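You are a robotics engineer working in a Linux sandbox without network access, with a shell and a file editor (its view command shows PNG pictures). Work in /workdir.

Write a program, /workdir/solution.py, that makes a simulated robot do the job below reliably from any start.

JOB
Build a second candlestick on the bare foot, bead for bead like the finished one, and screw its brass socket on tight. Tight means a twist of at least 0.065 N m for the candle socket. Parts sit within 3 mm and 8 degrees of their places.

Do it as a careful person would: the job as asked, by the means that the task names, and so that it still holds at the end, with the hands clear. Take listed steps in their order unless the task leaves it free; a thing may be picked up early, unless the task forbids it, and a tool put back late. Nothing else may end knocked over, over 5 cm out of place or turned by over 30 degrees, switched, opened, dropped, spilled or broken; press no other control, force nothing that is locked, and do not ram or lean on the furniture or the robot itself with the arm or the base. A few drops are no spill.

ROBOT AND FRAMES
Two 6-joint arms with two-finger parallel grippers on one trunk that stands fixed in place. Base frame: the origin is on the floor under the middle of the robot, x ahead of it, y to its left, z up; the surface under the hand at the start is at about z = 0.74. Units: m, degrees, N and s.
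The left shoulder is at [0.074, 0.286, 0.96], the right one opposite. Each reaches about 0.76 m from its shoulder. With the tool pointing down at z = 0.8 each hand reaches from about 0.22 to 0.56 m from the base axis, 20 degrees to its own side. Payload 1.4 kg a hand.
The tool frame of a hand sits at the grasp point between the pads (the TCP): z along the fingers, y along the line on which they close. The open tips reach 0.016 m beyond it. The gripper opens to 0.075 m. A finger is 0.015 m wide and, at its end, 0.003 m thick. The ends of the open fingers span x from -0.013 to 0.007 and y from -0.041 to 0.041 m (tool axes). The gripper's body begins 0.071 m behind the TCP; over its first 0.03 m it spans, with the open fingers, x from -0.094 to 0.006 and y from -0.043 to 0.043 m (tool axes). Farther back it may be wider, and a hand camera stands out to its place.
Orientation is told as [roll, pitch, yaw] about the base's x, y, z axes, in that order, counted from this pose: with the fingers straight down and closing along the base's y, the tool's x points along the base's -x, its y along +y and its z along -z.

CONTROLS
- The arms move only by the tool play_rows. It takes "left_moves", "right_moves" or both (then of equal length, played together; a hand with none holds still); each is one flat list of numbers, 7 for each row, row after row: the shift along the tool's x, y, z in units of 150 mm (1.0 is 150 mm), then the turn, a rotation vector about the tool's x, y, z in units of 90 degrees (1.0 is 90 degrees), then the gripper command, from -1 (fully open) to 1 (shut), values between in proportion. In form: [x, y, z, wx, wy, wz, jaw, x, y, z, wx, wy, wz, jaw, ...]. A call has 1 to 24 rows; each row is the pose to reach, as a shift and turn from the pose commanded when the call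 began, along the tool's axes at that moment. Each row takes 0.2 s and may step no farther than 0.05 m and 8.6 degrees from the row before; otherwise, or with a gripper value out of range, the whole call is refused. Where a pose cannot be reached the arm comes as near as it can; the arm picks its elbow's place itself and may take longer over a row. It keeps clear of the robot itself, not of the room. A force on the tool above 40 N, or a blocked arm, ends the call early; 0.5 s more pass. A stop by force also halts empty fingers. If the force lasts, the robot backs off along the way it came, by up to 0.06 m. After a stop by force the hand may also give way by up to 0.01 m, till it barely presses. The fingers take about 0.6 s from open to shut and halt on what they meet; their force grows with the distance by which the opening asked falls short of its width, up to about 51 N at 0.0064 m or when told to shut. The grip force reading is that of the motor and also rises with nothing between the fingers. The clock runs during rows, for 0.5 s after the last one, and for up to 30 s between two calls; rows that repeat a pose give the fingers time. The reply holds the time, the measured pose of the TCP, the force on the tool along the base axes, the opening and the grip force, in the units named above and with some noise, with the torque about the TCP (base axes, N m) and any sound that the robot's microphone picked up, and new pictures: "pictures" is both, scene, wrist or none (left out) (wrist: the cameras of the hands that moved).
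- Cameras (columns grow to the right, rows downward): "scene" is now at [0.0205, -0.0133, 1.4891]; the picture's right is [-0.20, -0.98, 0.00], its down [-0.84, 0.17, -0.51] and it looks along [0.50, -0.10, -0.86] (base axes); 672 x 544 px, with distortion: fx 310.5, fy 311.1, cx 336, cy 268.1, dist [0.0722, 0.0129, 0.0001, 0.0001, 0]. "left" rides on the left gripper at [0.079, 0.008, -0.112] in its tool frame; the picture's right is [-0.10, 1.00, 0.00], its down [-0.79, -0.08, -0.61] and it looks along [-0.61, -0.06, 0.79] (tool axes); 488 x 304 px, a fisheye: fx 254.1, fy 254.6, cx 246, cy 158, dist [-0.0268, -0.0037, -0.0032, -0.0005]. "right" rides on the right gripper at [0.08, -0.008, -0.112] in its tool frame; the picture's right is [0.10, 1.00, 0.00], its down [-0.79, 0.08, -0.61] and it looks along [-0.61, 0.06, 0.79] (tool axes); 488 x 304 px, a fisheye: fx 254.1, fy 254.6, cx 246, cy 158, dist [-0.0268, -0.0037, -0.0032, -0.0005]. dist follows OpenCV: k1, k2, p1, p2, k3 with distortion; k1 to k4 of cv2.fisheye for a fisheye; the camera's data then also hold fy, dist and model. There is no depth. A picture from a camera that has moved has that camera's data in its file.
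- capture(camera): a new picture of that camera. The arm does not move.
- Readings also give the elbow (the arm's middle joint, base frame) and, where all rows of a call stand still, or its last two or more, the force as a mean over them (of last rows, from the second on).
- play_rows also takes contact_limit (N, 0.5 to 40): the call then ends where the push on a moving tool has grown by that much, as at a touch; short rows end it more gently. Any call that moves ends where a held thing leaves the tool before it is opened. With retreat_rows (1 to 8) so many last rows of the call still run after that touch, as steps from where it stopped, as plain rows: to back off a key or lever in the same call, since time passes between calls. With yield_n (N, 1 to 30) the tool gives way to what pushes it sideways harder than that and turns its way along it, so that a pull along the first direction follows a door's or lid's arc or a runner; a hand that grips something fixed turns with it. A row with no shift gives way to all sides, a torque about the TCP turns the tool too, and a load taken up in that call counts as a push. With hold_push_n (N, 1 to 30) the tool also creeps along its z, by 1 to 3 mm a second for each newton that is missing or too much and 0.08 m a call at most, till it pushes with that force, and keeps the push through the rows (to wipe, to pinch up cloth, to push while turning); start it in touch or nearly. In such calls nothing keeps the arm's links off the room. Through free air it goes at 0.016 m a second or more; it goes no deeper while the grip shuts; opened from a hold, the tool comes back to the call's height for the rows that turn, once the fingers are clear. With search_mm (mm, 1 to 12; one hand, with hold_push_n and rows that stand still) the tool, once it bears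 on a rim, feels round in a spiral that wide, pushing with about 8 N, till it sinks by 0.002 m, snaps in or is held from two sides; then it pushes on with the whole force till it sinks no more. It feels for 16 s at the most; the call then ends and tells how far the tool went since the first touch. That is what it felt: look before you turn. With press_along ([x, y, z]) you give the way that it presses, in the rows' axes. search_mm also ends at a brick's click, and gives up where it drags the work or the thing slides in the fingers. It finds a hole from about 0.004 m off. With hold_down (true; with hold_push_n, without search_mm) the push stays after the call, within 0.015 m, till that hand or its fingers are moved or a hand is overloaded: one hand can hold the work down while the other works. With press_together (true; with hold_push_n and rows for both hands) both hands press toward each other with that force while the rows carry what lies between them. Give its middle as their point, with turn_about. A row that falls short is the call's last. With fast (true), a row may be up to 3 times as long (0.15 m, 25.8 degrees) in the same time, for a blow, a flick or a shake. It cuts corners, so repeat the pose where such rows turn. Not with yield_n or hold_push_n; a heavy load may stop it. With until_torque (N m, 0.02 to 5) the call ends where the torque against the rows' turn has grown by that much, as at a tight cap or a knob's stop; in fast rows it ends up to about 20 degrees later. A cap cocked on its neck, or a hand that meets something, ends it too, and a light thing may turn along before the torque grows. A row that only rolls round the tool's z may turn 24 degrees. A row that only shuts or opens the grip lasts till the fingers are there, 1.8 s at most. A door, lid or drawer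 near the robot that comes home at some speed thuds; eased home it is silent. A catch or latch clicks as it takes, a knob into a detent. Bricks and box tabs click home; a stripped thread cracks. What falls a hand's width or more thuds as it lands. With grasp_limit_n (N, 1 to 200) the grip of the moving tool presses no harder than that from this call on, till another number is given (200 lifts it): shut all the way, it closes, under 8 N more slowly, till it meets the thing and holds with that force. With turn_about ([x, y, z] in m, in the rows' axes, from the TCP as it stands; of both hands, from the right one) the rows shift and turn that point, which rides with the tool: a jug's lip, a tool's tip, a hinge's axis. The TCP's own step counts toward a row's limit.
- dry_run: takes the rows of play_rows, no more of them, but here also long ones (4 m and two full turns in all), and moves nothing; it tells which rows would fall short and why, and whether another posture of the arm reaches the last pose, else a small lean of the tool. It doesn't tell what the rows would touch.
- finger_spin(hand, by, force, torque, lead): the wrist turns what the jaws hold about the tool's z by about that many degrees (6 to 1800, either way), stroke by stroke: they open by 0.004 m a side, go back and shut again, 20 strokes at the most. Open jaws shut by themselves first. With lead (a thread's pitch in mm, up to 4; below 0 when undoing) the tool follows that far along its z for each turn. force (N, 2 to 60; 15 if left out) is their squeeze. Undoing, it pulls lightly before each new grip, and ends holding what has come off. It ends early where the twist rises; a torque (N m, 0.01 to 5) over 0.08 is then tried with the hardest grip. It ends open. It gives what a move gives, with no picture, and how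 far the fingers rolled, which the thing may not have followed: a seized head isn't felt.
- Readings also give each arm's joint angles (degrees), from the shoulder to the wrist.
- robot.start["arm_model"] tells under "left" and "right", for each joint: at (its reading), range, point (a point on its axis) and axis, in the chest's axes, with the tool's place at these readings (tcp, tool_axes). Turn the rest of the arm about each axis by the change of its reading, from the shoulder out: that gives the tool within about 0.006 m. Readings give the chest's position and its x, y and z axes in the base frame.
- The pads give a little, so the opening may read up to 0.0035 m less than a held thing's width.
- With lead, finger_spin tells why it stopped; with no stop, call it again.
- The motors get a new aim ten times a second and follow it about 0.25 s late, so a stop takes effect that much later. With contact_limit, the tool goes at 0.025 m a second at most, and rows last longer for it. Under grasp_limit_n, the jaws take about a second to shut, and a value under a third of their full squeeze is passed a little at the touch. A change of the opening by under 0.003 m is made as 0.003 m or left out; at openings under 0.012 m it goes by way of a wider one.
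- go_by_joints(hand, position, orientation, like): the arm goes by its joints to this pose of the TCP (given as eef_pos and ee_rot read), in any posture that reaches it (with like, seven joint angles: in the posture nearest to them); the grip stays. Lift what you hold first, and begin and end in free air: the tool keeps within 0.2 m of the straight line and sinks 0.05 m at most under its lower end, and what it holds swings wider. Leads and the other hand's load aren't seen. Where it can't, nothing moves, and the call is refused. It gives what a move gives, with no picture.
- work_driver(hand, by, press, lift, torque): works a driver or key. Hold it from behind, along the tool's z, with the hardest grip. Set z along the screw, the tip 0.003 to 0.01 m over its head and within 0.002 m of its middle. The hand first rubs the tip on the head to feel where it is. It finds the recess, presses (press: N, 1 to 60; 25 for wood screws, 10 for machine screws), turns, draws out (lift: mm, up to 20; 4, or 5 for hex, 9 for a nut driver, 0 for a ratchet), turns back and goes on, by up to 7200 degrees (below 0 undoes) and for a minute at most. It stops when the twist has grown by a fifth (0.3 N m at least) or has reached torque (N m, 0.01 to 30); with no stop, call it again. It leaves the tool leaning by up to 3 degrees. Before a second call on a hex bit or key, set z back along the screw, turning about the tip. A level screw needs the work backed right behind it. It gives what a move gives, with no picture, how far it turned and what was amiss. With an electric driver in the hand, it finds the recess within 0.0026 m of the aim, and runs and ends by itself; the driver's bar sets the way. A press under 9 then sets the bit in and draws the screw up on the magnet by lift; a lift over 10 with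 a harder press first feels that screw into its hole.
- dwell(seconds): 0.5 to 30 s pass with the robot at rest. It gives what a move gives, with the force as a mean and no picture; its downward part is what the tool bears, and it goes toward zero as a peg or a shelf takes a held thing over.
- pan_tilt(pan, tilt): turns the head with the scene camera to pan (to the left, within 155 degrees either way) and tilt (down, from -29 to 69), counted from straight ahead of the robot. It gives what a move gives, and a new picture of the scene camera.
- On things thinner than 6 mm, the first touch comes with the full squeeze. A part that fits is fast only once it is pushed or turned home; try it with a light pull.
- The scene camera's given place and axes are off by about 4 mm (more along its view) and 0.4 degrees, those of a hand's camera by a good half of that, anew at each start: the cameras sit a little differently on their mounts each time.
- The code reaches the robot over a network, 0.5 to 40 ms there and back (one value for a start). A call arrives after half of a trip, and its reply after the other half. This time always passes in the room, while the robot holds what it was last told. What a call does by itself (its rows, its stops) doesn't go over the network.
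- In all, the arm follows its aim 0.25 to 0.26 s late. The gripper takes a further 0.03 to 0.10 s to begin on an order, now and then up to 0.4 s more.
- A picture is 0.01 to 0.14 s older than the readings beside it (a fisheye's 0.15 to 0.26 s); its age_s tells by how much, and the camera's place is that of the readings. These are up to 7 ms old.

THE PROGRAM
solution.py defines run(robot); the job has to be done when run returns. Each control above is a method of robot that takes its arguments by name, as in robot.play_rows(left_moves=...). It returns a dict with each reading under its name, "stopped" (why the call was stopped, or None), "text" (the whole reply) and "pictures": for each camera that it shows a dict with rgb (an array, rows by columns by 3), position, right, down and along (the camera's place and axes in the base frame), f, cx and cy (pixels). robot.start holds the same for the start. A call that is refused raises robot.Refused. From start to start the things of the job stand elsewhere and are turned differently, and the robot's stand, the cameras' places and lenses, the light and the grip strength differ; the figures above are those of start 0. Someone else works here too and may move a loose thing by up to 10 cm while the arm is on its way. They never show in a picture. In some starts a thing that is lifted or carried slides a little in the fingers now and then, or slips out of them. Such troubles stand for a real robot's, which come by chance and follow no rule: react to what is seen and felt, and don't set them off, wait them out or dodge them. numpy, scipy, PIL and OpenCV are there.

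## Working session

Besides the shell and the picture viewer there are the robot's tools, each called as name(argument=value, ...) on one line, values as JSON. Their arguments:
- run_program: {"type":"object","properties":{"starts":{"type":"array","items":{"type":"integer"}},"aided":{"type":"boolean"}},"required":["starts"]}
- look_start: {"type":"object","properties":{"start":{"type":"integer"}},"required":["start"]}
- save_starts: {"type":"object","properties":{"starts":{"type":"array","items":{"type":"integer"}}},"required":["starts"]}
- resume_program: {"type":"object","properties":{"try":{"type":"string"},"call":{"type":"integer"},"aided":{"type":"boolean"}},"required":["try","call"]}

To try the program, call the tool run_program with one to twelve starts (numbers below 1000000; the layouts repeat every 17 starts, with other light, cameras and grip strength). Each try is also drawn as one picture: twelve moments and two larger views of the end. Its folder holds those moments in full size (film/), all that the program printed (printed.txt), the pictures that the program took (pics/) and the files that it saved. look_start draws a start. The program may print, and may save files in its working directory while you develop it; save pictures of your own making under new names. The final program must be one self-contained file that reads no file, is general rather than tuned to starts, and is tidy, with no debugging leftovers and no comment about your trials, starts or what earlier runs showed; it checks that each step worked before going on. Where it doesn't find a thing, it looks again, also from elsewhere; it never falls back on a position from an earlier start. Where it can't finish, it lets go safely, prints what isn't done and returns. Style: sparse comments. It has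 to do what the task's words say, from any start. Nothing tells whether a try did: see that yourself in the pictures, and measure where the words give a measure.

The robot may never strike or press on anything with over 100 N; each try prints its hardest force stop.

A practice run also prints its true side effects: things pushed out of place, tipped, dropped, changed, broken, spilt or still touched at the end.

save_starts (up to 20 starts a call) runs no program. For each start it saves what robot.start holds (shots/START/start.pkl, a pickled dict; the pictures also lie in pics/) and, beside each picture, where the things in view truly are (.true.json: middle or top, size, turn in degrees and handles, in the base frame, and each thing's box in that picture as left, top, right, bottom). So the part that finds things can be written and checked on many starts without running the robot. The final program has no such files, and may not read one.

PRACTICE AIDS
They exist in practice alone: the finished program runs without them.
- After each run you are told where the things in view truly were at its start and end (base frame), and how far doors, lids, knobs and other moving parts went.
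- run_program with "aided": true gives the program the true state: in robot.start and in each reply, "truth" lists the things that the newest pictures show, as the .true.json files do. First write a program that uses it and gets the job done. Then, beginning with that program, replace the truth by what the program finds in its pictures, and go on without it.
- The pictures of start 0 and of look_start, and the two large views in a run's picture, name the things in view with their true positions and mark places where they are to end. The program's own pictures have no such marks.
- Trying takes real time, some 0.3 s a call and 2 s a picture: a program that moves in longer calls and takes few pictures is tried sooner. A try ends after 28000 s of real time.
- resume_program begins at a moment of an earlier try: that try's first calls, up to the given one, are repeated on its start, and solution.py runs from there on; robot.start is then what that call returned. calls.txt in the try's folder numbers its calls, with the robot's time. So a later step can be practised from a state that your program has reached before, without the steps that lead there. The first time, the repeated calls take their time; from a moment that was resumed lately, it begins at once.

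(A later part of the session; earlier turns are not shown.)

```bash
cd /workdir && cat mk.sh && wc -l src/*.py && cat src/base.py src/camera.py src/shapes.py
```

```text
#!/bin/sh
cd /workdir/src; cat base.py camera.py shapes.py fit.py space.py arm.py calib.py rec.py ../scratch/$1.py > ../solution.py; python3 -m py_compile ../solution.py
  138 src/arm.py
   72 src/arm0.py
  143 src/base.py
  107 src/calib.py
   51 src/camera.py
   68 src/fit.py
   34 src/rec.py
  131 src/shapes.py
  115 src/space.py
  144 src/spot.py
 1003 total
import math

import cv2
import numpy as np
from scipy.optimize import least_squares
from scipy.sparse.csgraph import dijkstra
from scipy.spatial.transform import Rotation

UP = np.array([0.0, 0.0, 1.0])
FINGERS_DOWN = np.diag([-1.0, 1.0, -1.0])
JAW_SPAN = 0.075
FINGER_END = 0.016
TABLE, BOARD = 0.74, 0.75


class Trouble(Exception):
    """A step did not work out."""


def norm(v):
    return np.linalg.norm(v, axis=-1)


def unit(v):
    v = np.asarray(v, float)
    return v / np.maximum(norm(v), 1e-12)[..., None]


def rot(vec):
    return Rotation.from_rotvec(vec).as_matrix()


def rotvec(R):
    return Rotation.from_matrix(R).as_rotvec()


def angle(a, b):
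    return math.degrees(math.acos(np.clip(unit(a) @ unit(b), -1, 1)))


def across(v, axis):
    return v - (v @ axis) * axis


def frame_of(axis):
    """Two unit vectors square to the axis and to each other."""
    u = unit(np.cross(axis, np.eye(3)[np.argmin(np.abs(axis))]))
    return u, np.cross(axis, u)


def turn_between(a, b):
    axis = np.cross(unit(a), unit(b))
    return rot(unit(axis) * math.atan2(norm(axis), unit(a) @ unit(b)))


def tool_axes(yaw, lean=0.0, roll=0.0):
    """Axes of a tool that points down, leans its fingers forward by lean and is then turned by yaw."""
    return Rotation.from_euler('xyz', [roll, -lean, yaw], degrees=True).as_matrix() @ FINGERS_DOWN


def turns(axis, angles):
    c, s = np.cos(angles), np.sin(angles)
    i, j = (axis + 1) % 3, (axis + 2) % 3
    R = np.zeros(np.shape(angles) + (3, 3))
    R[..., axis, axis], R[..., i, i], R[..., j, j], R[..., j, i], R[..., i, j] = 1, c, c, s, -s
    return R


class Kinematics:
    """Closed-form kinematics of one arm's six moving joints, sized from the robot's own model.

    errors holds the offsets of the joint readings (degrees) and the shift (mm) and tilt (degrees) of the arm's root.
    """

    def __init__(self, start, side):
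        model = start['arm_model'][side]
        at, points, axes, self.limits = (np.delete(np.array(model[key], float), 2, 0)
                                         for key in ('at', 'point', 'axis', 'range'))
        R, t, pts, dirs = np.eye(3), np.zeros(3), [], []
        for point, axis, change in zip(points, axes, np.radians([0, 0, 90, 90, 90, 0] - at)):
            pts.append(R @ point + t)
            dirs.append(R @ axis)
            step = rot(unit(axis) * change)
            t = R @ (point - step @ point) + t
            R = R @ step
        tcp, fore = R @ model['tcp'] + t, pts[3] - pts[2]
        self.sign = np.sign([dirs[0][2], dirs[4][0], dirs[5][2]])
        self.root = np.array(start['chest position']) + [pts[0][0], pts[0][1], pts[1][2]]
        self.offset, self.upper = pts[1][0] - pts[0][0], pts[2][2] - pts[1][2]
        self.fore, self.bend = math.hypot(fore[0], fore[2]), math.atan2(fore[2], fore[0])
        self.wrist = pts[3][2] - pts[4][2]
        self.hand = np.array([pts[5][0] - tcp[0], 0.0, pts[4][2] - tcp[2]])
        self.set_errors(np.zeros(12))

    def set_errors(self, errors):
        self.offsets, self.base, self.tilt = errors[:6], self.root + errors[6:9] / 1000, rot(np.radians(errors[9:12]))

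    def chain(self, q):
        """TCP, tool axes, and the elbow, the two wrist joints and the last link's forward axis."""
        q = np.moveaxis(np.radians(q + self.offsets), -1, 0)
        turret, pitch = self.tilt @ turns(2, q[0] * self.sign[0]), q[1] + q[2] + q[3] - math.pi
        out, up, slope = turret[..., 0], turret[..., 2], self.bend + math.pi / 2 - q[1] - q[2]
        link = turret @ turns(1, pitch)
        elbow = self.base + out * (self.offset + self.upper * np.sin(q[1]))[..., None] \
            + up * (self.upper * np.cos(q[1]))[..., None]
        upper = elbow + self.fore * (out * np.cos(slope)[..., None] + up * np.sin(slope)[..., None])
        lower = upper - self.wrist * link[..., 2]
        R = link @ turns(0, (q[4] - math.pi / 2) * self.sign[1]) @ turns(2, q[5] * self.sign[2]) @ FINGERS_DOWN
        return lower + R @ self.hand, R, (elbow, upper, lower, link[..., 0])

    def pose(self, q):
        return self.chain(q)[:2]

    def solve(self, p, R):
        """Joint angles for a pose, and the margin to the nearest limit in degrees (negative if out of reach)."""
        lower, R = (p - R @ self.hand - self.base) @ self.tilt, self.tilt.T @ R
        az = math.atan2(lower[1], lower[0])
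        out, side = np.array([math.cos(az), math.sin(az), 0]), np.array([-math.sin(az), math.cos(az), 0])
        z = R[:, 2]
        swing, pitch = math.asin(np.clip(z @ side, -1, 1)), math.atan2(-(z @ out), -z[2])
        x0 = math.sin(pitch) * UP - math.cos(pitch) * out
        roll = math.atan2(-np.linalg.det([x0, R[:, 0], z]), x0 @ R[:, 0])
        upper = lower + self.wrist * (math.sin(pitch) * out + math.cos(pitch) * UP)
        r, h = upper @ out - self.offset, upper[2]
        span = math.hypot(r, h)
        inner = math.acos(np.clip((self.upper ** 2 + self.fore ** 2 - span ** 2) / (2 * self.upper * self.fore), -1, 1))
        lift = math.atan2(r, h) - math.asin(min(1, self.fore * math.sin(inner) / span))
        fold = math.pi + self.bend - inner
        q = np.degrees([az * self.sign[0], lift, fold, pitch + math.pi - lift - fold,
                        math.pi / 2 + swing * self.sign[1], roll * self.sign[2]]) - self.offsets
        gaps = np.minimum(q - self.limits[:, 0], self.limits[:, 1] - q)
        return q, min(gaps.min(), (180 - math.degrees(inner)) / 2 - 6)

    def bearing(self, p):
        return math.degrees(math.atan2(p[1] - self.base[1], p[0] - self.base[0]))

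    def distance(self, p):
        return norm((p - self.base)[..., :2])

    def jacobian(self, q):
        """Change of TCP (m) and of tool orientation (rad, base axes) per degree of each joint."""
        p, R = self.pose(q + np.vstack([np.zeros(6), 0.01 * np.eye(6)]))
        return np.hstack([p[1:] - p[0], rotvec(R[1:] @ R[0].T)]).T / 0.01


class View:
    """One picture with its lens and its place (axes: right, down, along) in some frame."""

    def __init__(self, picture, gains=1.0):
        self.rgb = np.asarray(picture['rgb'])
        self.focal = np.array([picture['f'], picture.get('fy', picture['f'])], float)
        self.centre = np.array([picture['cx'], picture['cy']], float)
        self.dist = np.array(picture['dist'], float)
        self.fisheye = picture['model'] == 'fisheye'
        self.p = np.array(picture['position'], float)
        axes = np.array([picture['right'], picture['down'], picture['along']], float).T
        self.R = Rotation.from_matrix(axes).as_matrix()
        self.covered = []
        self.balance(gains)

    def balance(self, gains):
        self.light = (self.rgb * gains / 255).astype(np.float32)

    def shows(self, pixels, margin):
        height, width = self.rgb.shape[:2]
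        inside = ((pixels > margin) & (pixels < np.array([width, height]) - 1 - margin)).all(-1)
        return inside & (norm(pixels - self.centre) < (262 if self.fisheye else 500) - margin)

    def _bent(self, t):
        k, t2 = self.dist, t * t
        if self.fisheye:
            return t * (1 + t2 * (k[0] + t2 * (k[1] + t2 * (k[2] + t2 * k[3]))))
        return t * (1 + t2 * (k[0] + t2 * (k[1] + t2 * k[4])))

    def lens(self, c):
        """Pixels of points given in the camera's own axes."""
        r = np.maximum(np.hypot(c[..., 0], c[..., 1]), 1e-12)
        t = np.minimum(np.arctan2(r, c[..., 2]), 1.4) if self.fisheye else r / np.maximum(c[..., 2], 1e-3)
        return c[..., :2] * (self._bent(t) / r)[..., None] * self.focal + self.centre

    def project(self, points):
        return self.lens((np.asarray(points, float) - self.p) @ self.R)

    def rays(self, pixels):
        d = (np.asarray(pixels, float) - self.centre) / self.focal
        r = np.maximum(np.hypot(d[..., 0], d[..., 1]), 1e-12)
        table = np.linspace(0, 1.4 if self.fisheye else 1.8, 600)
        t = np.interp(r, self._bent(table), table)
        t = t if self.fisheye else np.arctan(t)
        return np.concatenate([d * (np.sin(t) / r)[..., None], np.cos(t)[..., None]], -1) @ self.R.T

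    def on_level(self, pixels, z):
        d = self.rays(pixels)
        return self.p + d * ((z - self.p[2]) / np.minimum(d[..., 2], -1e-3))[..., None]


CIRCLE = np.array([(math.cos(t), math.sin(t)) for t in np.radians(np.arange(0, 360, 5))])


def mirrored(half):
    return [(r, -h) for r, h in half[::-1]] + half


def ball_profile(radius, half_height):
    return mirrored([(math.sqrt(radius ** 2 - h ** 2), h) for h in np.linspace(0.5, half_height, 9)])


class Shape:
    """A turned part: convex pieces as (radius, height) in mm about its middle, and dark openings in its ends."""

    def __init__(self, colour, pieces, openings=()):
        self.colour = colour
        self.pieces = [np.array(piece, float) / 1000 for piece in pieces]
        self.openings = [(r / 1000, h / 1000) for r, h in openings]
        self.profile = np.vstack(self.pieces)
        self.radius, self.half = self.profile[:, 0].max(), self.profile[:, 1].max()

    def below(self, axis):
        """How far the lowest point lies under the middle."""
        return float((self.profile[:, 0] * math.hypot(*axis[:2]) - self.profile[:, 1] * axis[2]).max())


def bead(colour, profile, sunk=1.0):
    return Shape(colour, [profile], [(3.4, profile[-1][1] - sunk), (3.4, sunk - profile[-1][1])])


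SHAPES = {
    'blue': bead('blue', ball_profile(16.5, 14)),
    'purple': bead('purple', ball_profile(16.5, 14)),
    'orange': bead('orange', ball_profile(13, 11)),
    'red': bead('red', mirrored([(15, 1.5), (8.2, 12)])),
    'green': bead('green', mirrored([(11 - 3.5 * (h / 14) ** 2, h) for h in np.linspace(1, 14, 6)])),
    'black': bead('black', mirrored([(11 - 3.5 * (h / 14) ** 2, h) for h in np.linspace(1, 14, 6)])),
    'white': bead('white', mirrored([(16, 4.8), (14.8, 6)])),
    'spacer': bead('brass', mirrored([(13, 4.2), (11.7, 5.5)])),
    'socket': Shape('brass', [[(9, -19), (9, -10)], [(21, -10), (21, -8.8), (14, -7.8)], [(14, -8), (14, 17)],
                              [(14, 16.5), (15.5, 19)]], [(11, 19)]),
    'foot': Shape('brass', [[(47.5, -84), (48, -83), (48, -80), (46, -78.5), (30, -73), (11, -65.5)],
                            [(10.5, -66), (10.5, -62)], [(2.5, -62), (2.5, 83), (1.7, 84)]]),
    'stack': Shape('brass', [[(17, -62), (17, 74)], [(21, 84), (21, 113)]]),
}

# hue, hue tolerance, least saturation, and a mix of red, green and blue in which the colour stands out
COLOURS = {
    'red': (-1, 11, 0.45, (1, -0.8, -0.3)),
    'orange': (19, 8, 0.5, (1, -0.4, -0.7)),
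    'brass': (41, 14, 0.47, (0.6, 0.4, -1.1)),
    'green': (130, 45, 0.24, (-0.7, 1, -0.35)),
    'blue': (227, 16, 0.44, (-0.2, -0.9, 1)),
    'purple': (275, 28, 0.3, (0.45, -1, 0.55)),
    'white': (None, None, None, (0.8, 0.2, -0.3)),
    'black': (None, None, None, (-0.3, -0.3, -0.3)),
}


class Body:
    """A shape at a place; give and sway are how far (m, rad) a fit is expected to move it."""

    def __init__(self, kind, p, axis=UP, give=0.01, sway=0.5):
        self.kind, self.shape = kind, SHAPES[kind]
        self.p, self.axis = np.array(p, float), unit(axis)
        self.give, self.sway, self.score = give, sway, 0.0

    def at(self, height):
        return self.p + height * self.axis

    def ring(self, radius, height):
        return self.at(height) + radius * CIRCLE @ np.array(frame_of(self.axis))

    def pieces(self):
        ring = CIRCLE @ np.array(frame_of(self.axis))
        return [(self.p + piece[:, 1, None, None] * self.axis + piece[:, 0, None, None] * ring).reshape(-1, 3)
                for piece in self.shape.pieces]

    def outline(self, view):
        """Points on the visible edges, their outward normals in the picture, and which of them rim an opening."""
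        sight = unit(self.p - view.p)
        flat = np.array(frame_of(sight)).T
        pixel = 1 / view.focal[0]

        def plane(points):
            d = points - view.p
            return d @ flat / np.maximum(d @ sight, 0.01)[:, None]

        def trace(points, least):
            points = points[cv2.convexHull(plane(points).astype(np.float32), returnPoints=False)[:, 0]]
            points = np.vstack([points, points[:1]])
            run = np.concatenate([[0], np.cumsum(norm(np.diff(plane(points), axis=0)))])
            stops = np.linspace(0, run[-1], int(np.clip(run[-1] / pixel / 2, least, 150)), endpoint=False)
            on, ahead, behind = (np.stack([np.interp((stops + shift) % run[-1], run, c) for c in points.T], 1)
                                 for shift in (0, 0.4 * pixel, -0.4 * pixel))
            normals = unit(view.project(ahead) - view.project(behind)) @ [[0, 1], [-1, 0]]
            out = on + unit(np.cross(ahead - behind, on - view.p)) * 1e-4
            out = np.where((((plane(out) - plane(on)) * (plane(on) - plane(points).mean(0))).sum(1) > 0)[:, None],
                           out, 2 * on - out)
            normals *= np.sign(((view.project(out) - view.project(on)) * normals).sum(1))[:, None]
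            return on, normals, plane(points)

        traced = [trace(piece, 16) for piece in self.pieces()]
        points, normals, rims = [], [], []
        for i, (on, normal, _) in enumerate(traced):
            keep = np.ones(len(on), bool)
            for j, (_, _, hull) in enumerate(traced):
                if i != j:
                    keep &= depth_inside(hull, plane(on)) < -pixel
            points.append(on[keep]), normals.append(normal[keep]), rims.append(np.zeros(keep.sum(), bool))
        for radius, height in self.shape.openings:
            if unit(view.p - self.at(height)) @ self.axis * np.sign(height) > 0.3:
                on, normal, _ = trace(self.ring(radius, height), 16)
                points.append(on), normals.append(normal), rims.append(np.ones(len(on), bool))
        return np.vstack(points), np.vstack(normals), np.concatenate(rims)


def depth_inside(polygon, points):
    """How far each point lies inside a closed convex polygon; negative outside."""
    sides = np.diff(polygon, axis=0)
    long = norm(sides) > 1e-9
    normals = unit(sides[long]) @ [[0, 1], [-1, 0]]
    normals *= np.sign(((polygon.mean(0) - polygon[:-1][long]) * normals).sum(1))[:, None]
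    return (points @ normals.T - (polygon[:-1][long] * normals).sum(1)).min(1)


def hull_of(pixels):
    hull = cv2.convexHull(np.asarray(pixels, np.float32))[:, 0].astype(float)
    return np.vstack([hull, hull[:1]])
```

```bash
cd /workdir && cat src/fit.py src/spot.py src/space.py
```

```text
EDGE_BIAS = 0.45


def find_edges(view, pixels, normals, mix, reach):
    """How far out along each normal the colour mix falls off most steeply, and how steeply."""
    steps = np.arange(-reach - 2.5, reach + 2.6, 0.5)
    grid = pixels[:, None] + steps[:, None] * normals[:, None]
    colours = 0
    for side in (-0.8, 0.0, 0.8):
        at = (grid + side * normals[:, None, ::-1] * [1, -1]).astype(np.float32)
        colours = colours + cv2.remap(view.light, at[..., 0], at[..., 1], cv2.INTER_CUBIC, borderMode=cv2.BORDER_REPLICATE) / 3
    level = (colours * mix[:, None]).sum(-1)
    taps = np.arange(-2, 2.1, 0.5)
    fall = np.lib.stride_tricks.sliding_window_view(level, 9, 1) @ (-taps * np.exp(-taps ** 2 / 1.1) / 3.3)
    steps, rows = steps[4:-4], np.arange(len(pixels))
    peak = 1 + np.argmax((fall * np.exp(-0.5 * (steps / (1.2 * reach)) ** 2))[:, 1:-1], 1)
    a, b, c = (fall[rows, peak + k] for k in (-1, 0, 1))
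    shift = np.clip(0.25 * (c - a) / np.maximum(2 * b - a - c, 1e-9), -0.5, 0.5)
    return steps[peak] + shift, np.maximum(b, 0) * (b > 0.97 * np.maximum(a, c))


def sightings(body, view, reach, hidden=()):
    """Outline points of a body with their picture normals, the misses to the edges found, and their strengths."""
    points, normals, rims = body.outline(view)
    pixels = view.project(points)
    keep = view.shows(pixels, 3)
    for hull in list(view.covered) + list(hidden):
        keep &= depth_inside(hull, pixels) < -1.5
    points, normals, rims, pixels = points[keep], normals[keep], rims[keep], pixels[keep]
    if not len(points):
        return points, normals, np.zeros(0), np.zeros(0), rims
    mix = np.array(COLOURS[body.shape.colour][3])
    misses, strengths = find_edges(view, pixels, normals, np.where(rims[:, None], -0.5 * mix - 0.15, mix), reach)
    return points, normals, misses + np.where(rims, 0, EDGE_BIAS), strengths, rims


def fit(body, views, reaches=(5, 3, 2, 1.5), level=None, hidden=()):
    """Moves a body till its outline lies on the edges in the views; level is (height of its middle, give)."""
    start, upright = body.p.copy(), body.axis.copy()
    for reach in reaches:
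        tilts, rows, wanted, trust = np.array(frame_of(body.axis)), [], [], []
        for view in views:
            points, normals, misses, strengths, rims = sightings(body, view, reach, hidden)
            if len(points) < 5:
                continue
            moves = [np.broadcast_to(e, points.shape) for e in np.eye(3)] + [np.cross(t, points - body.p) for t in tilts]
            pixels = view.project(points)
            rows.append(np.stack([((view.project(points + 1e-5 * m) - pixels) * normals).sum(1) for m in moves], 1) / 1e-5)
            wanted.append(misses)
            trust.append(np.minimum(strengths / (0.5 * np.percentile(strengths, 70) + 0.004), 1) ** 2)
        if not rows:
            body.score = body.strength = 0.0
            return body
        rows, wanted, trust = np.vstack(rows), np.concatenate(wanted), np.concatenate(trust)
        stiff = np.array([1 / body.give] * 3 + [1 / body.sway] * 2)
        prior, pull = np.diag(stiff), stiff * np.concatenate([start - body.p, tilts @ np.cross(body.axis, upright)])
        if level is not None:
            prior = np.vstack([prior, np.eye(5)[2] / level[1]])
            pull = np.append(pull, (level[0] - body.p[2]) / level[1])
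        step = np.zeros(5)
        for scale in np.array([1.0, 0.6, 0.4, 0.3]) * reach:
            weight = trust / (1 + ((wanted - rows @ step) / scale) ** 2) ** 2 / 0.6 ** 2
            step = np.linalg.solve(rows.T * weight @ rows + prior.T @ prior, rows.T @ (weight * wanted) + prior.T @ pull)
        body.p, body.axis = body.p + step[:3], rot(step[3:] @ tilts) @ body.axis
        body.score = float(np.mean(trust * np.exp(-0.5 * ((wanted - rows @ step) / 0.6) ** 2)))
        body.spread = np.linalg.inv(rows.T * weight @ rows + prior.T @ prior)
    return body


def white_balance(views):
    """Gains that make the work top a neutral grey."""
    grid = np.stack(np.meshgrid(np.arange(0.25, 0.8, 0.01), np.arange(-0.35, 0.4, 0.01), [TABLE]), -1).reshape(-1, 3)
    colours = []
    for view in views:
        pixels = view.project(grid)
        seen = view.shows(pixels, 30)
        for hull in view.covered:
            seen &= depth_inside(hull, pixels) < -10
        colours.append(view.rgb[pixels[seen, 1].astype(int), pixels[seen, 0].astype(int)] / 255 + 1e-3)
    colours = np.vstack(colours)
    blueness = np.log(colours[:, 2] / colours[:, 0])
    return 0.4 / np.median(colours[blueness < np.percentile(blueness, 20) + 0.1], 0)


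def colour_masks(view):
    if not hasattr(view, 'masks'):
        light = cv2.GaussianBlur(view.light, (0, 0), 0.6)
        hue, sat, value = np.moveaxis(cv2.cvtColor(light, cv2.COLOR_RGB2HSV), -1, 0)
        free = np.ones(hue.shape, np.uint8)
        for hull in view.covered:
            cv2.fillConvexPoly(free, np.round(hull).astype(np.int32), 0)
        view.free = (cv2.erode(free, np.ones((5, 5))) > 0) & view.shows(np.indices(hue.shape[::-1]).T, 1)
        red = np.where(view.free, light[..., 0], np.median(light[view.free, 0]))
        ground = cv2.medianBlur(np.uint8(np.clip(red * 200, 1, 255)), 121 if view.fisheye else 41) / 200
        view.masks = {name: (np.abs((hue - centre + 180) % 360 - 180) < spread) & (sat > least) & (value > 0.07)
                      for name, (centre, spread, least, _) in COLOURS.items() if centre is not None}
        view.masks['white'] = (light[..., 0] > 1.27 * ground) & (sat < 0.22)
        view.masks['black'] = (value < 0.56 * ground) & (sat < 0.45) & view.free
        view.masks['board'] = (np.abs(hue - 215) < 16) & (sat > 0.15) & (sat < 0.42) & (value > 0.25)
        view.masks['table'] = (sat < 0.2) & (value > 0.26)
    return view.masks


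def blobs(view, mask, level):
    """Solid patches of a mask as (place at that level, radius, direction in the camera's axes, whether all in view)."""
    size = 5 if view.fisheye else 3
    kernel = cv2.getStructuringElement(cv2.MORPH_ELLIPSE, (size, size))
    filled = np.zeros(mask.shape, np.uint8)
    closed = cv2.morphologyEx(mask.astype(np.uint8), cv2.MORPH_CLOSE, kernel)
    cv2.drawContours(filled, cv2.findContours(closed, cv2.RETR_EXTERNAL, cv2.CHAIN_APPROX_SIMPLE)[0], -1, 1, -1)
    inner = cv2.erode(view.free.astype(np.uint8), np.ones((5, 5)))
    found = []
    for contour in cv2.findContours(cv2.morphologyEx(filled, cv2.MORPH_OPEN, kernel), cv2.RETR_EXTERNAL, cv2.CHAIN_APPROX_NONE)[0]:
        hull = cv2.convexHull(contour)
        if len(hull) < 4 or cv2.contourArea(contour) < 0.6 * cv2.contourArea(hull) or cv2.contourArea(hull) < 6:
            continue
        rays = view.rays(hull[:, 0])
        sight = unit(rays.mean(0))
        flat = np.array(frame_of(sight))
        outline = np.float32(1000 * rays @ flat.T / (rays @ sight)[:, None])
        moments, (_, sides, _) = cv2.moments(outline), cv2.minAreaRect(outline)
        sight = unit(sight + np.array([moments['m10'], moments['m01']]) / moments['m00'] / 1000 @ flat)
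        if sight[2] < -0.1 and min(sides) > 0.3 * max(sides):
            far = (level - view.p[2]) / sight[2]
            radius = (math.sqrt(moments['m00'] / math.pi) / 1000 + 0.5 / view.focal[0]) * far
            whole = inner[contour[:, 0, 1], contour[:, 0, 0]].all() and cv2.contourArea(contour) > 0.88 * cv2.contourArea(hull)
            found.append((view.p + far * sight, radius, sight @ view.R, whole))
    return found


def paint(view, bodies, grow):
    """The pixels that the bodies cover, grown by so many metres."""
    mask = np.zeros(view.rgb.shape[:2], np.uint8)
    for body in bodies:
        far = max((body.p - view.p) @ view.R[:, 2], 0)
        for piece in body.pieces() if far > 0.02 else []:
            hull = np.round(hull_of(view.project(piece))).astype(np.int32)
            cv2.fillConvexPoly(mask, hull, 1)
            cv2.polylines(mask, [hull], True, 1, 1 + int(2 * grow * view.focal[0] / norm(body.p - view.p)))
    return mask > 0


def loose_things(view, known, grow, desk):
    """Beads and sockets that show outside the known bodies, as (kind, place, direction, whether all in view)."""
    masks, taken, found = colour_masks(view), paint(view, known, grow), []
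    for colour in COLOURS:
        kind = 'spacer' if colour == 'brass' else colour
        for p, radius, sight, whole in blobs(view, masks[colour] & ~taken, TABLE + 0.007 + SHAPES[kind].half):
            name = 'socket' if colour == 'brass' and radius > 0.0155 else kind
            if 0.55 < radius / SHAPES[name].radius < 1.4 and desk.holds(p):
                found.append((name, p, sight, whole and radius > 0.75 * SHAPES[name].radius))
                taken |= paint(view, [Body(name, p)], 0.002)
    return found


class Desk:
    """The board and the work top round it, from a picture of the scene camera."""

    def __init__(self, view):
        masks, kernel = colour_masks(view), np.ones((3, 3))

        def patch(mask, level, within):
            count, labels = cv2.connectedComponents(cv2.morphologyEx(mask.astype(np.uint8), cv2.MORPH_OPEN, kernel), connectivity=4)
            pixels = np.argwhere(labels > 0)[:, ::-1]
            points = view.on_level(pixels, level)[:, :2]
            near = within(points)
            if near.sum() < 500:
                raise Trouble('the board is not in sight')
            names = labels[pixels[near, 1], pixels[near, 0]]
            return np.float32(points[near][names == np.bincount(names).argmax()])

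        board = patch(masks['board'], BOARD, lambda p: (np.abs(p - [0.48, 0]) < [0.33, 0.55]).all(1))
        centre, sides, turn = cv2.minAreaRect(board)
        self.centre, self.halves = np.array(centre), np.array(sides) / 2 + 0.003
        self.axes = turns(2, math.radians(turn))[:2, :2]
        self.top = hull_of(patch(masks['table'], TABLE, lambda p: (np.abs(self.past_board(p) - 0.15) < 0.145) & (p[:, 0] > 0.18)))

    def past_board(self, p):
        """How far outside the board's edge a place is; negative on the board."""
        out = np.abs((np.asarray(p)[..., :2] - self.centre) @ self.axes) - self.halves
        return np.where((out > 0).all(-1), norm(out), out.max(-1))

    def level(self, p):
        return np.where(self.past_board(p) < 0, BOARD, TABLE)

    def holds(self, p):
        return self.past_board(p) < 0.2 and depth_inside(self.top, p[None, :2])[0] > -0.005


def stands(view, desk):
    """Places of the round brass feet, the one with the most colours above it first."""
    masks = colour_masks(view)
    rows, columns = np.indices(view.free.shape)
    brass, found = masks['brass'].astype(np.float32), []
    grid = np.stack(np.meshgrid(np.arange(0.16, 0.8, 0.003), np.arange(-0.55, 0.55, 0.003), [TABLE + 0.012], indexing='ij'), -1)[:, :, 0]
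    at = np.float32(view.project(grid))
    ring = np.hypot(*(np.indices((41, 41)) - 20)) * 0.003
    inner, outer = (ring < 0.045) & (ring > 0.02), (ring > 0.051) & (ring < 0.06)
    score = cv2.filter2D(cv2.remap(brass, at[..., 0], at[..., 1], cv2.INTER_LINEAR), -1, inner / inner.sum() - outer / outer.sum())
    score[desk.past_board(grid) > 0.2] = 0
    while len(found) < 2 and score.max() > 0.4:
        p = grid[np.unravel_index(score.argmax(), score.shape)]
        score[norm(grid - p) < 0.085] = 0
        found.append(p)
    gay = np.any([masks[name] for name in ('red', 'green', 'blue', 'white', 'purple')], 0).astype(np.float32)

    def colours(p):
        at = np.float32(view.project(p + np.outer(np.linspace(0.02, 0.14, 30), UP)))
        return -cv2.remap(gay, at[:, 0], at[:, 1], cv2.INTER_LINEAR).mean()

    return sorted(found, key=colours)


# a finger's sections from its end to its root: z, x of its back, thickness; its front lies at x = 0.007
FINGER = np.array([(0.016, -0.002, 0.003), (0.006, -0.009, 0.006), (-0.004, -0.016, 0.010),
                   (-0.017, -0.030, 0.016), (-0.034, -0.048, 0.025), (-0.056, -0.088, 0.035)])


def hand_blocks(gap):
    """Corners of convex blocks, in tool axes, that hide things from the hand's camera."""
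    blocks = [[(x, y, z) for x in (-0.1, 0.008) for y in (-0.06, 0.06) for z in (-0.066, -0.1)]]
    for side in (-1, 1):
        sections = [[(x, side * (gap / 2 + y), z) for x in (0.007, back) for y in (0, thick)] for z, back, thick in FINGER]
        blocks += [sum(sections[:3], []), sum(sections[2:], [])]
    return [np.array(block) for block in blocks]


def hand_balls(gap):
    """Balls (x, y, z, radius) in tool axes that cover the fingers, the gripper's body and its camera."""
    balls = []
    for z, back, thick in FINGER:
        front, z = 0.007 - thick / 2, min(z, FINGER_END - thick / 2)
        for x in np.linspace(back, front, 2 + int((front - back) / thick / 1.2)):
            balls += [(x, side * (gap + thick) / 2, z, thick / 2) for side in (-1, 1)]
    balls += [(x, y, -0.088, 0.019) for x in (-0.078, -0.044, -0.011) for y in (-0.045, -0.015, 0.015, 0.045)]
    balls += [(-0.044, 0, z, 0.036) for z in (-0.115, -0.145, -0.175)] + [(-0.082, 0, -0.11, 0.02)]
    balls += [(x, 0, -0.127, 0.012) for x in (0.0, 0.02, 0.04, 0.06)] + [(0.084, 0, -0.118, 0.022)]
    return np.array(balls)


def arm_balls(kin, q, gap, load=None):
    """Centres (poses, balls, 3) and radii of balls that cover an arm from the elbow on."""
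    p, R, (elbow, upper, lower, forward) = kin.chain(np.atleast_2d(q))
    hand = hand_balls(gap) if load is None else np.vstack([hand_balls(gap), load])
    links = [elbow + (upper - elbow) * t for t in np.linspace(0, 1, 7)]
    links += [lower + 0.07 * forward, (upper + lower) / 2 + 0.045 * forward]
    centres = np.concatenate([np.stack(links, 1), p[:, None] + hand[:, :3] @ R.transpose(0, 2, 1)], 1)
    return centres, np.concatenate([np.full(len(links), 0.042), hand[:, 3]])


class Obstacles:
    """Upright cylinders (x, y, top, radius, margin), loose balls, the work top and the robot's own platform."""

    def __init__(self, posts, balls=None, floor=0.0):
        self.posts = np.array(posts, float).reshape(-1, 5)
        self.balls, self.floor = balls, floor

    def room(self, centres, radii):
        """Clearance beyond the margins, for each pose."""
        x, y, z = np.moveaxis(centres, -1, 0)
        gaps = np.minimum(z - self.floor, np.maximum(x - 0.155, z - 0.905))
        gaps = np.minimum(gaps, np.hypot(x + 0.03, y) - 0.09)
        for side in (-0.3, 0.3):
            gaps = np.minimum(gaps, np.maximum(np.hypot(x - 0.06, y - side) - 0.07, z - 1.03))
        for px, py, top, radius, margin in self.posts:
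            out, over = np.hypot(x - px, y - py) - radius, z - top
            gaps = np.minimum(gaps, np.where((out > 0) & (over > 0), np.hypot(out, over), np.maximum(out, over)) - margin)
        room = (gaps - radii).min(-1)
        if self.balls is not None:
            others, sizes = self.balls
            big, large = radii > 0.004, sizes > 0.004
            a, b = centres[:, big], others[large]
            apart = np.sqrt(np.maximum((a ** 2).sum(-1)[..., None] + (b ** 2).sum(-1) - 2 * a @ b.T, 0))
            room = np.minimum(room, (apart - radii[big, None] - sizes[large]).min((1, 2)) - 0.015)
        return room


JOINT_LEVER = np.array([0.40, 0.35, 0.33, 0.24, 0.17, 0.10]) * math.pi / 180


def between(a, b, step):
    count = 1 + int(norm((b - a) * JOINT_LEVER) / step)
    return a + (b - a) * np.linspace(0, 1, count + 1)[:, None]


def find_way(kin, a, b, room):
    """Joint waypoints from a to b that keep room(q) positive, by a lazily checked road map."""
    ends = np.minimum(room(np.array([a, b])), 0) - 0.0005

    def free(nodes, i, j):
        steps = between(nodes[i], nodes[j], 0.012)
        near = np.stack([norm((steps - end) * JOINT_LEVER) for end in (a, b)], 1)
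        return bool((room(steps) >= (ends * np.clip(1.5 - near / 0.04, 0, 1)).min(1)).all())

    if free([a, b], 0, 1):
        return [a, b]
    rng = np.random.default_rng(len(room(a[None])))
    nodes = [a, b]
    for q in (a, b):
        p, R = kin.pose(q)
        for shift in [UP * h for h in (0.04, 0.1, 0.2)] + [-R[:, 2] * d for d in (0.05, 0.12)]:
            via, margin = kin.solve(p + shift, R)
            nodes += [via] if margin > 2 else []
    for spread in (0.06, 0.12, 0.2):
        t = rng.uniform(-0.1, 1.1, (300, 1))
        more = a + (b - a) * t + rng.normal(size=(300, 6)) * spread / JOINT_LEVER * [0.6, 0.6, 0.6, 0.5, 0.2, 0.4]
        more = more[((more > kin.limits[:, 0] + 4) & (more < kin.limits[:, 1] - 4)).all(1) & (more[:, 2] > 30)]
        nodes = np.vstack([nodes, more[room(more) > 0.004][:70]])
        cost = norm((nodes[:, None] - nodes) * JOINT_LEVER) + 0.03
        cost[0, 1] = cost[1, 0] = np.inf
        checked = set()
        for _ in range(500):
            length, before = dijkstra(cost, indices=0, return_predecessors=True)
            if not np.isfinite(length[1]):
                break
            way = [1]
            while way[-1] != 0:
                way.append(before[way[-1]])
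            for i, j in zip(way, way[1:]):
                if (i, j) not in checked and not free(nodes, i, j):
                    cost[i, j] = cost[j, i] = np.inf
                    break
                checked.add((i, j))
            else:
                return [nodes[i] for i in way[::-1]]
    return None
```

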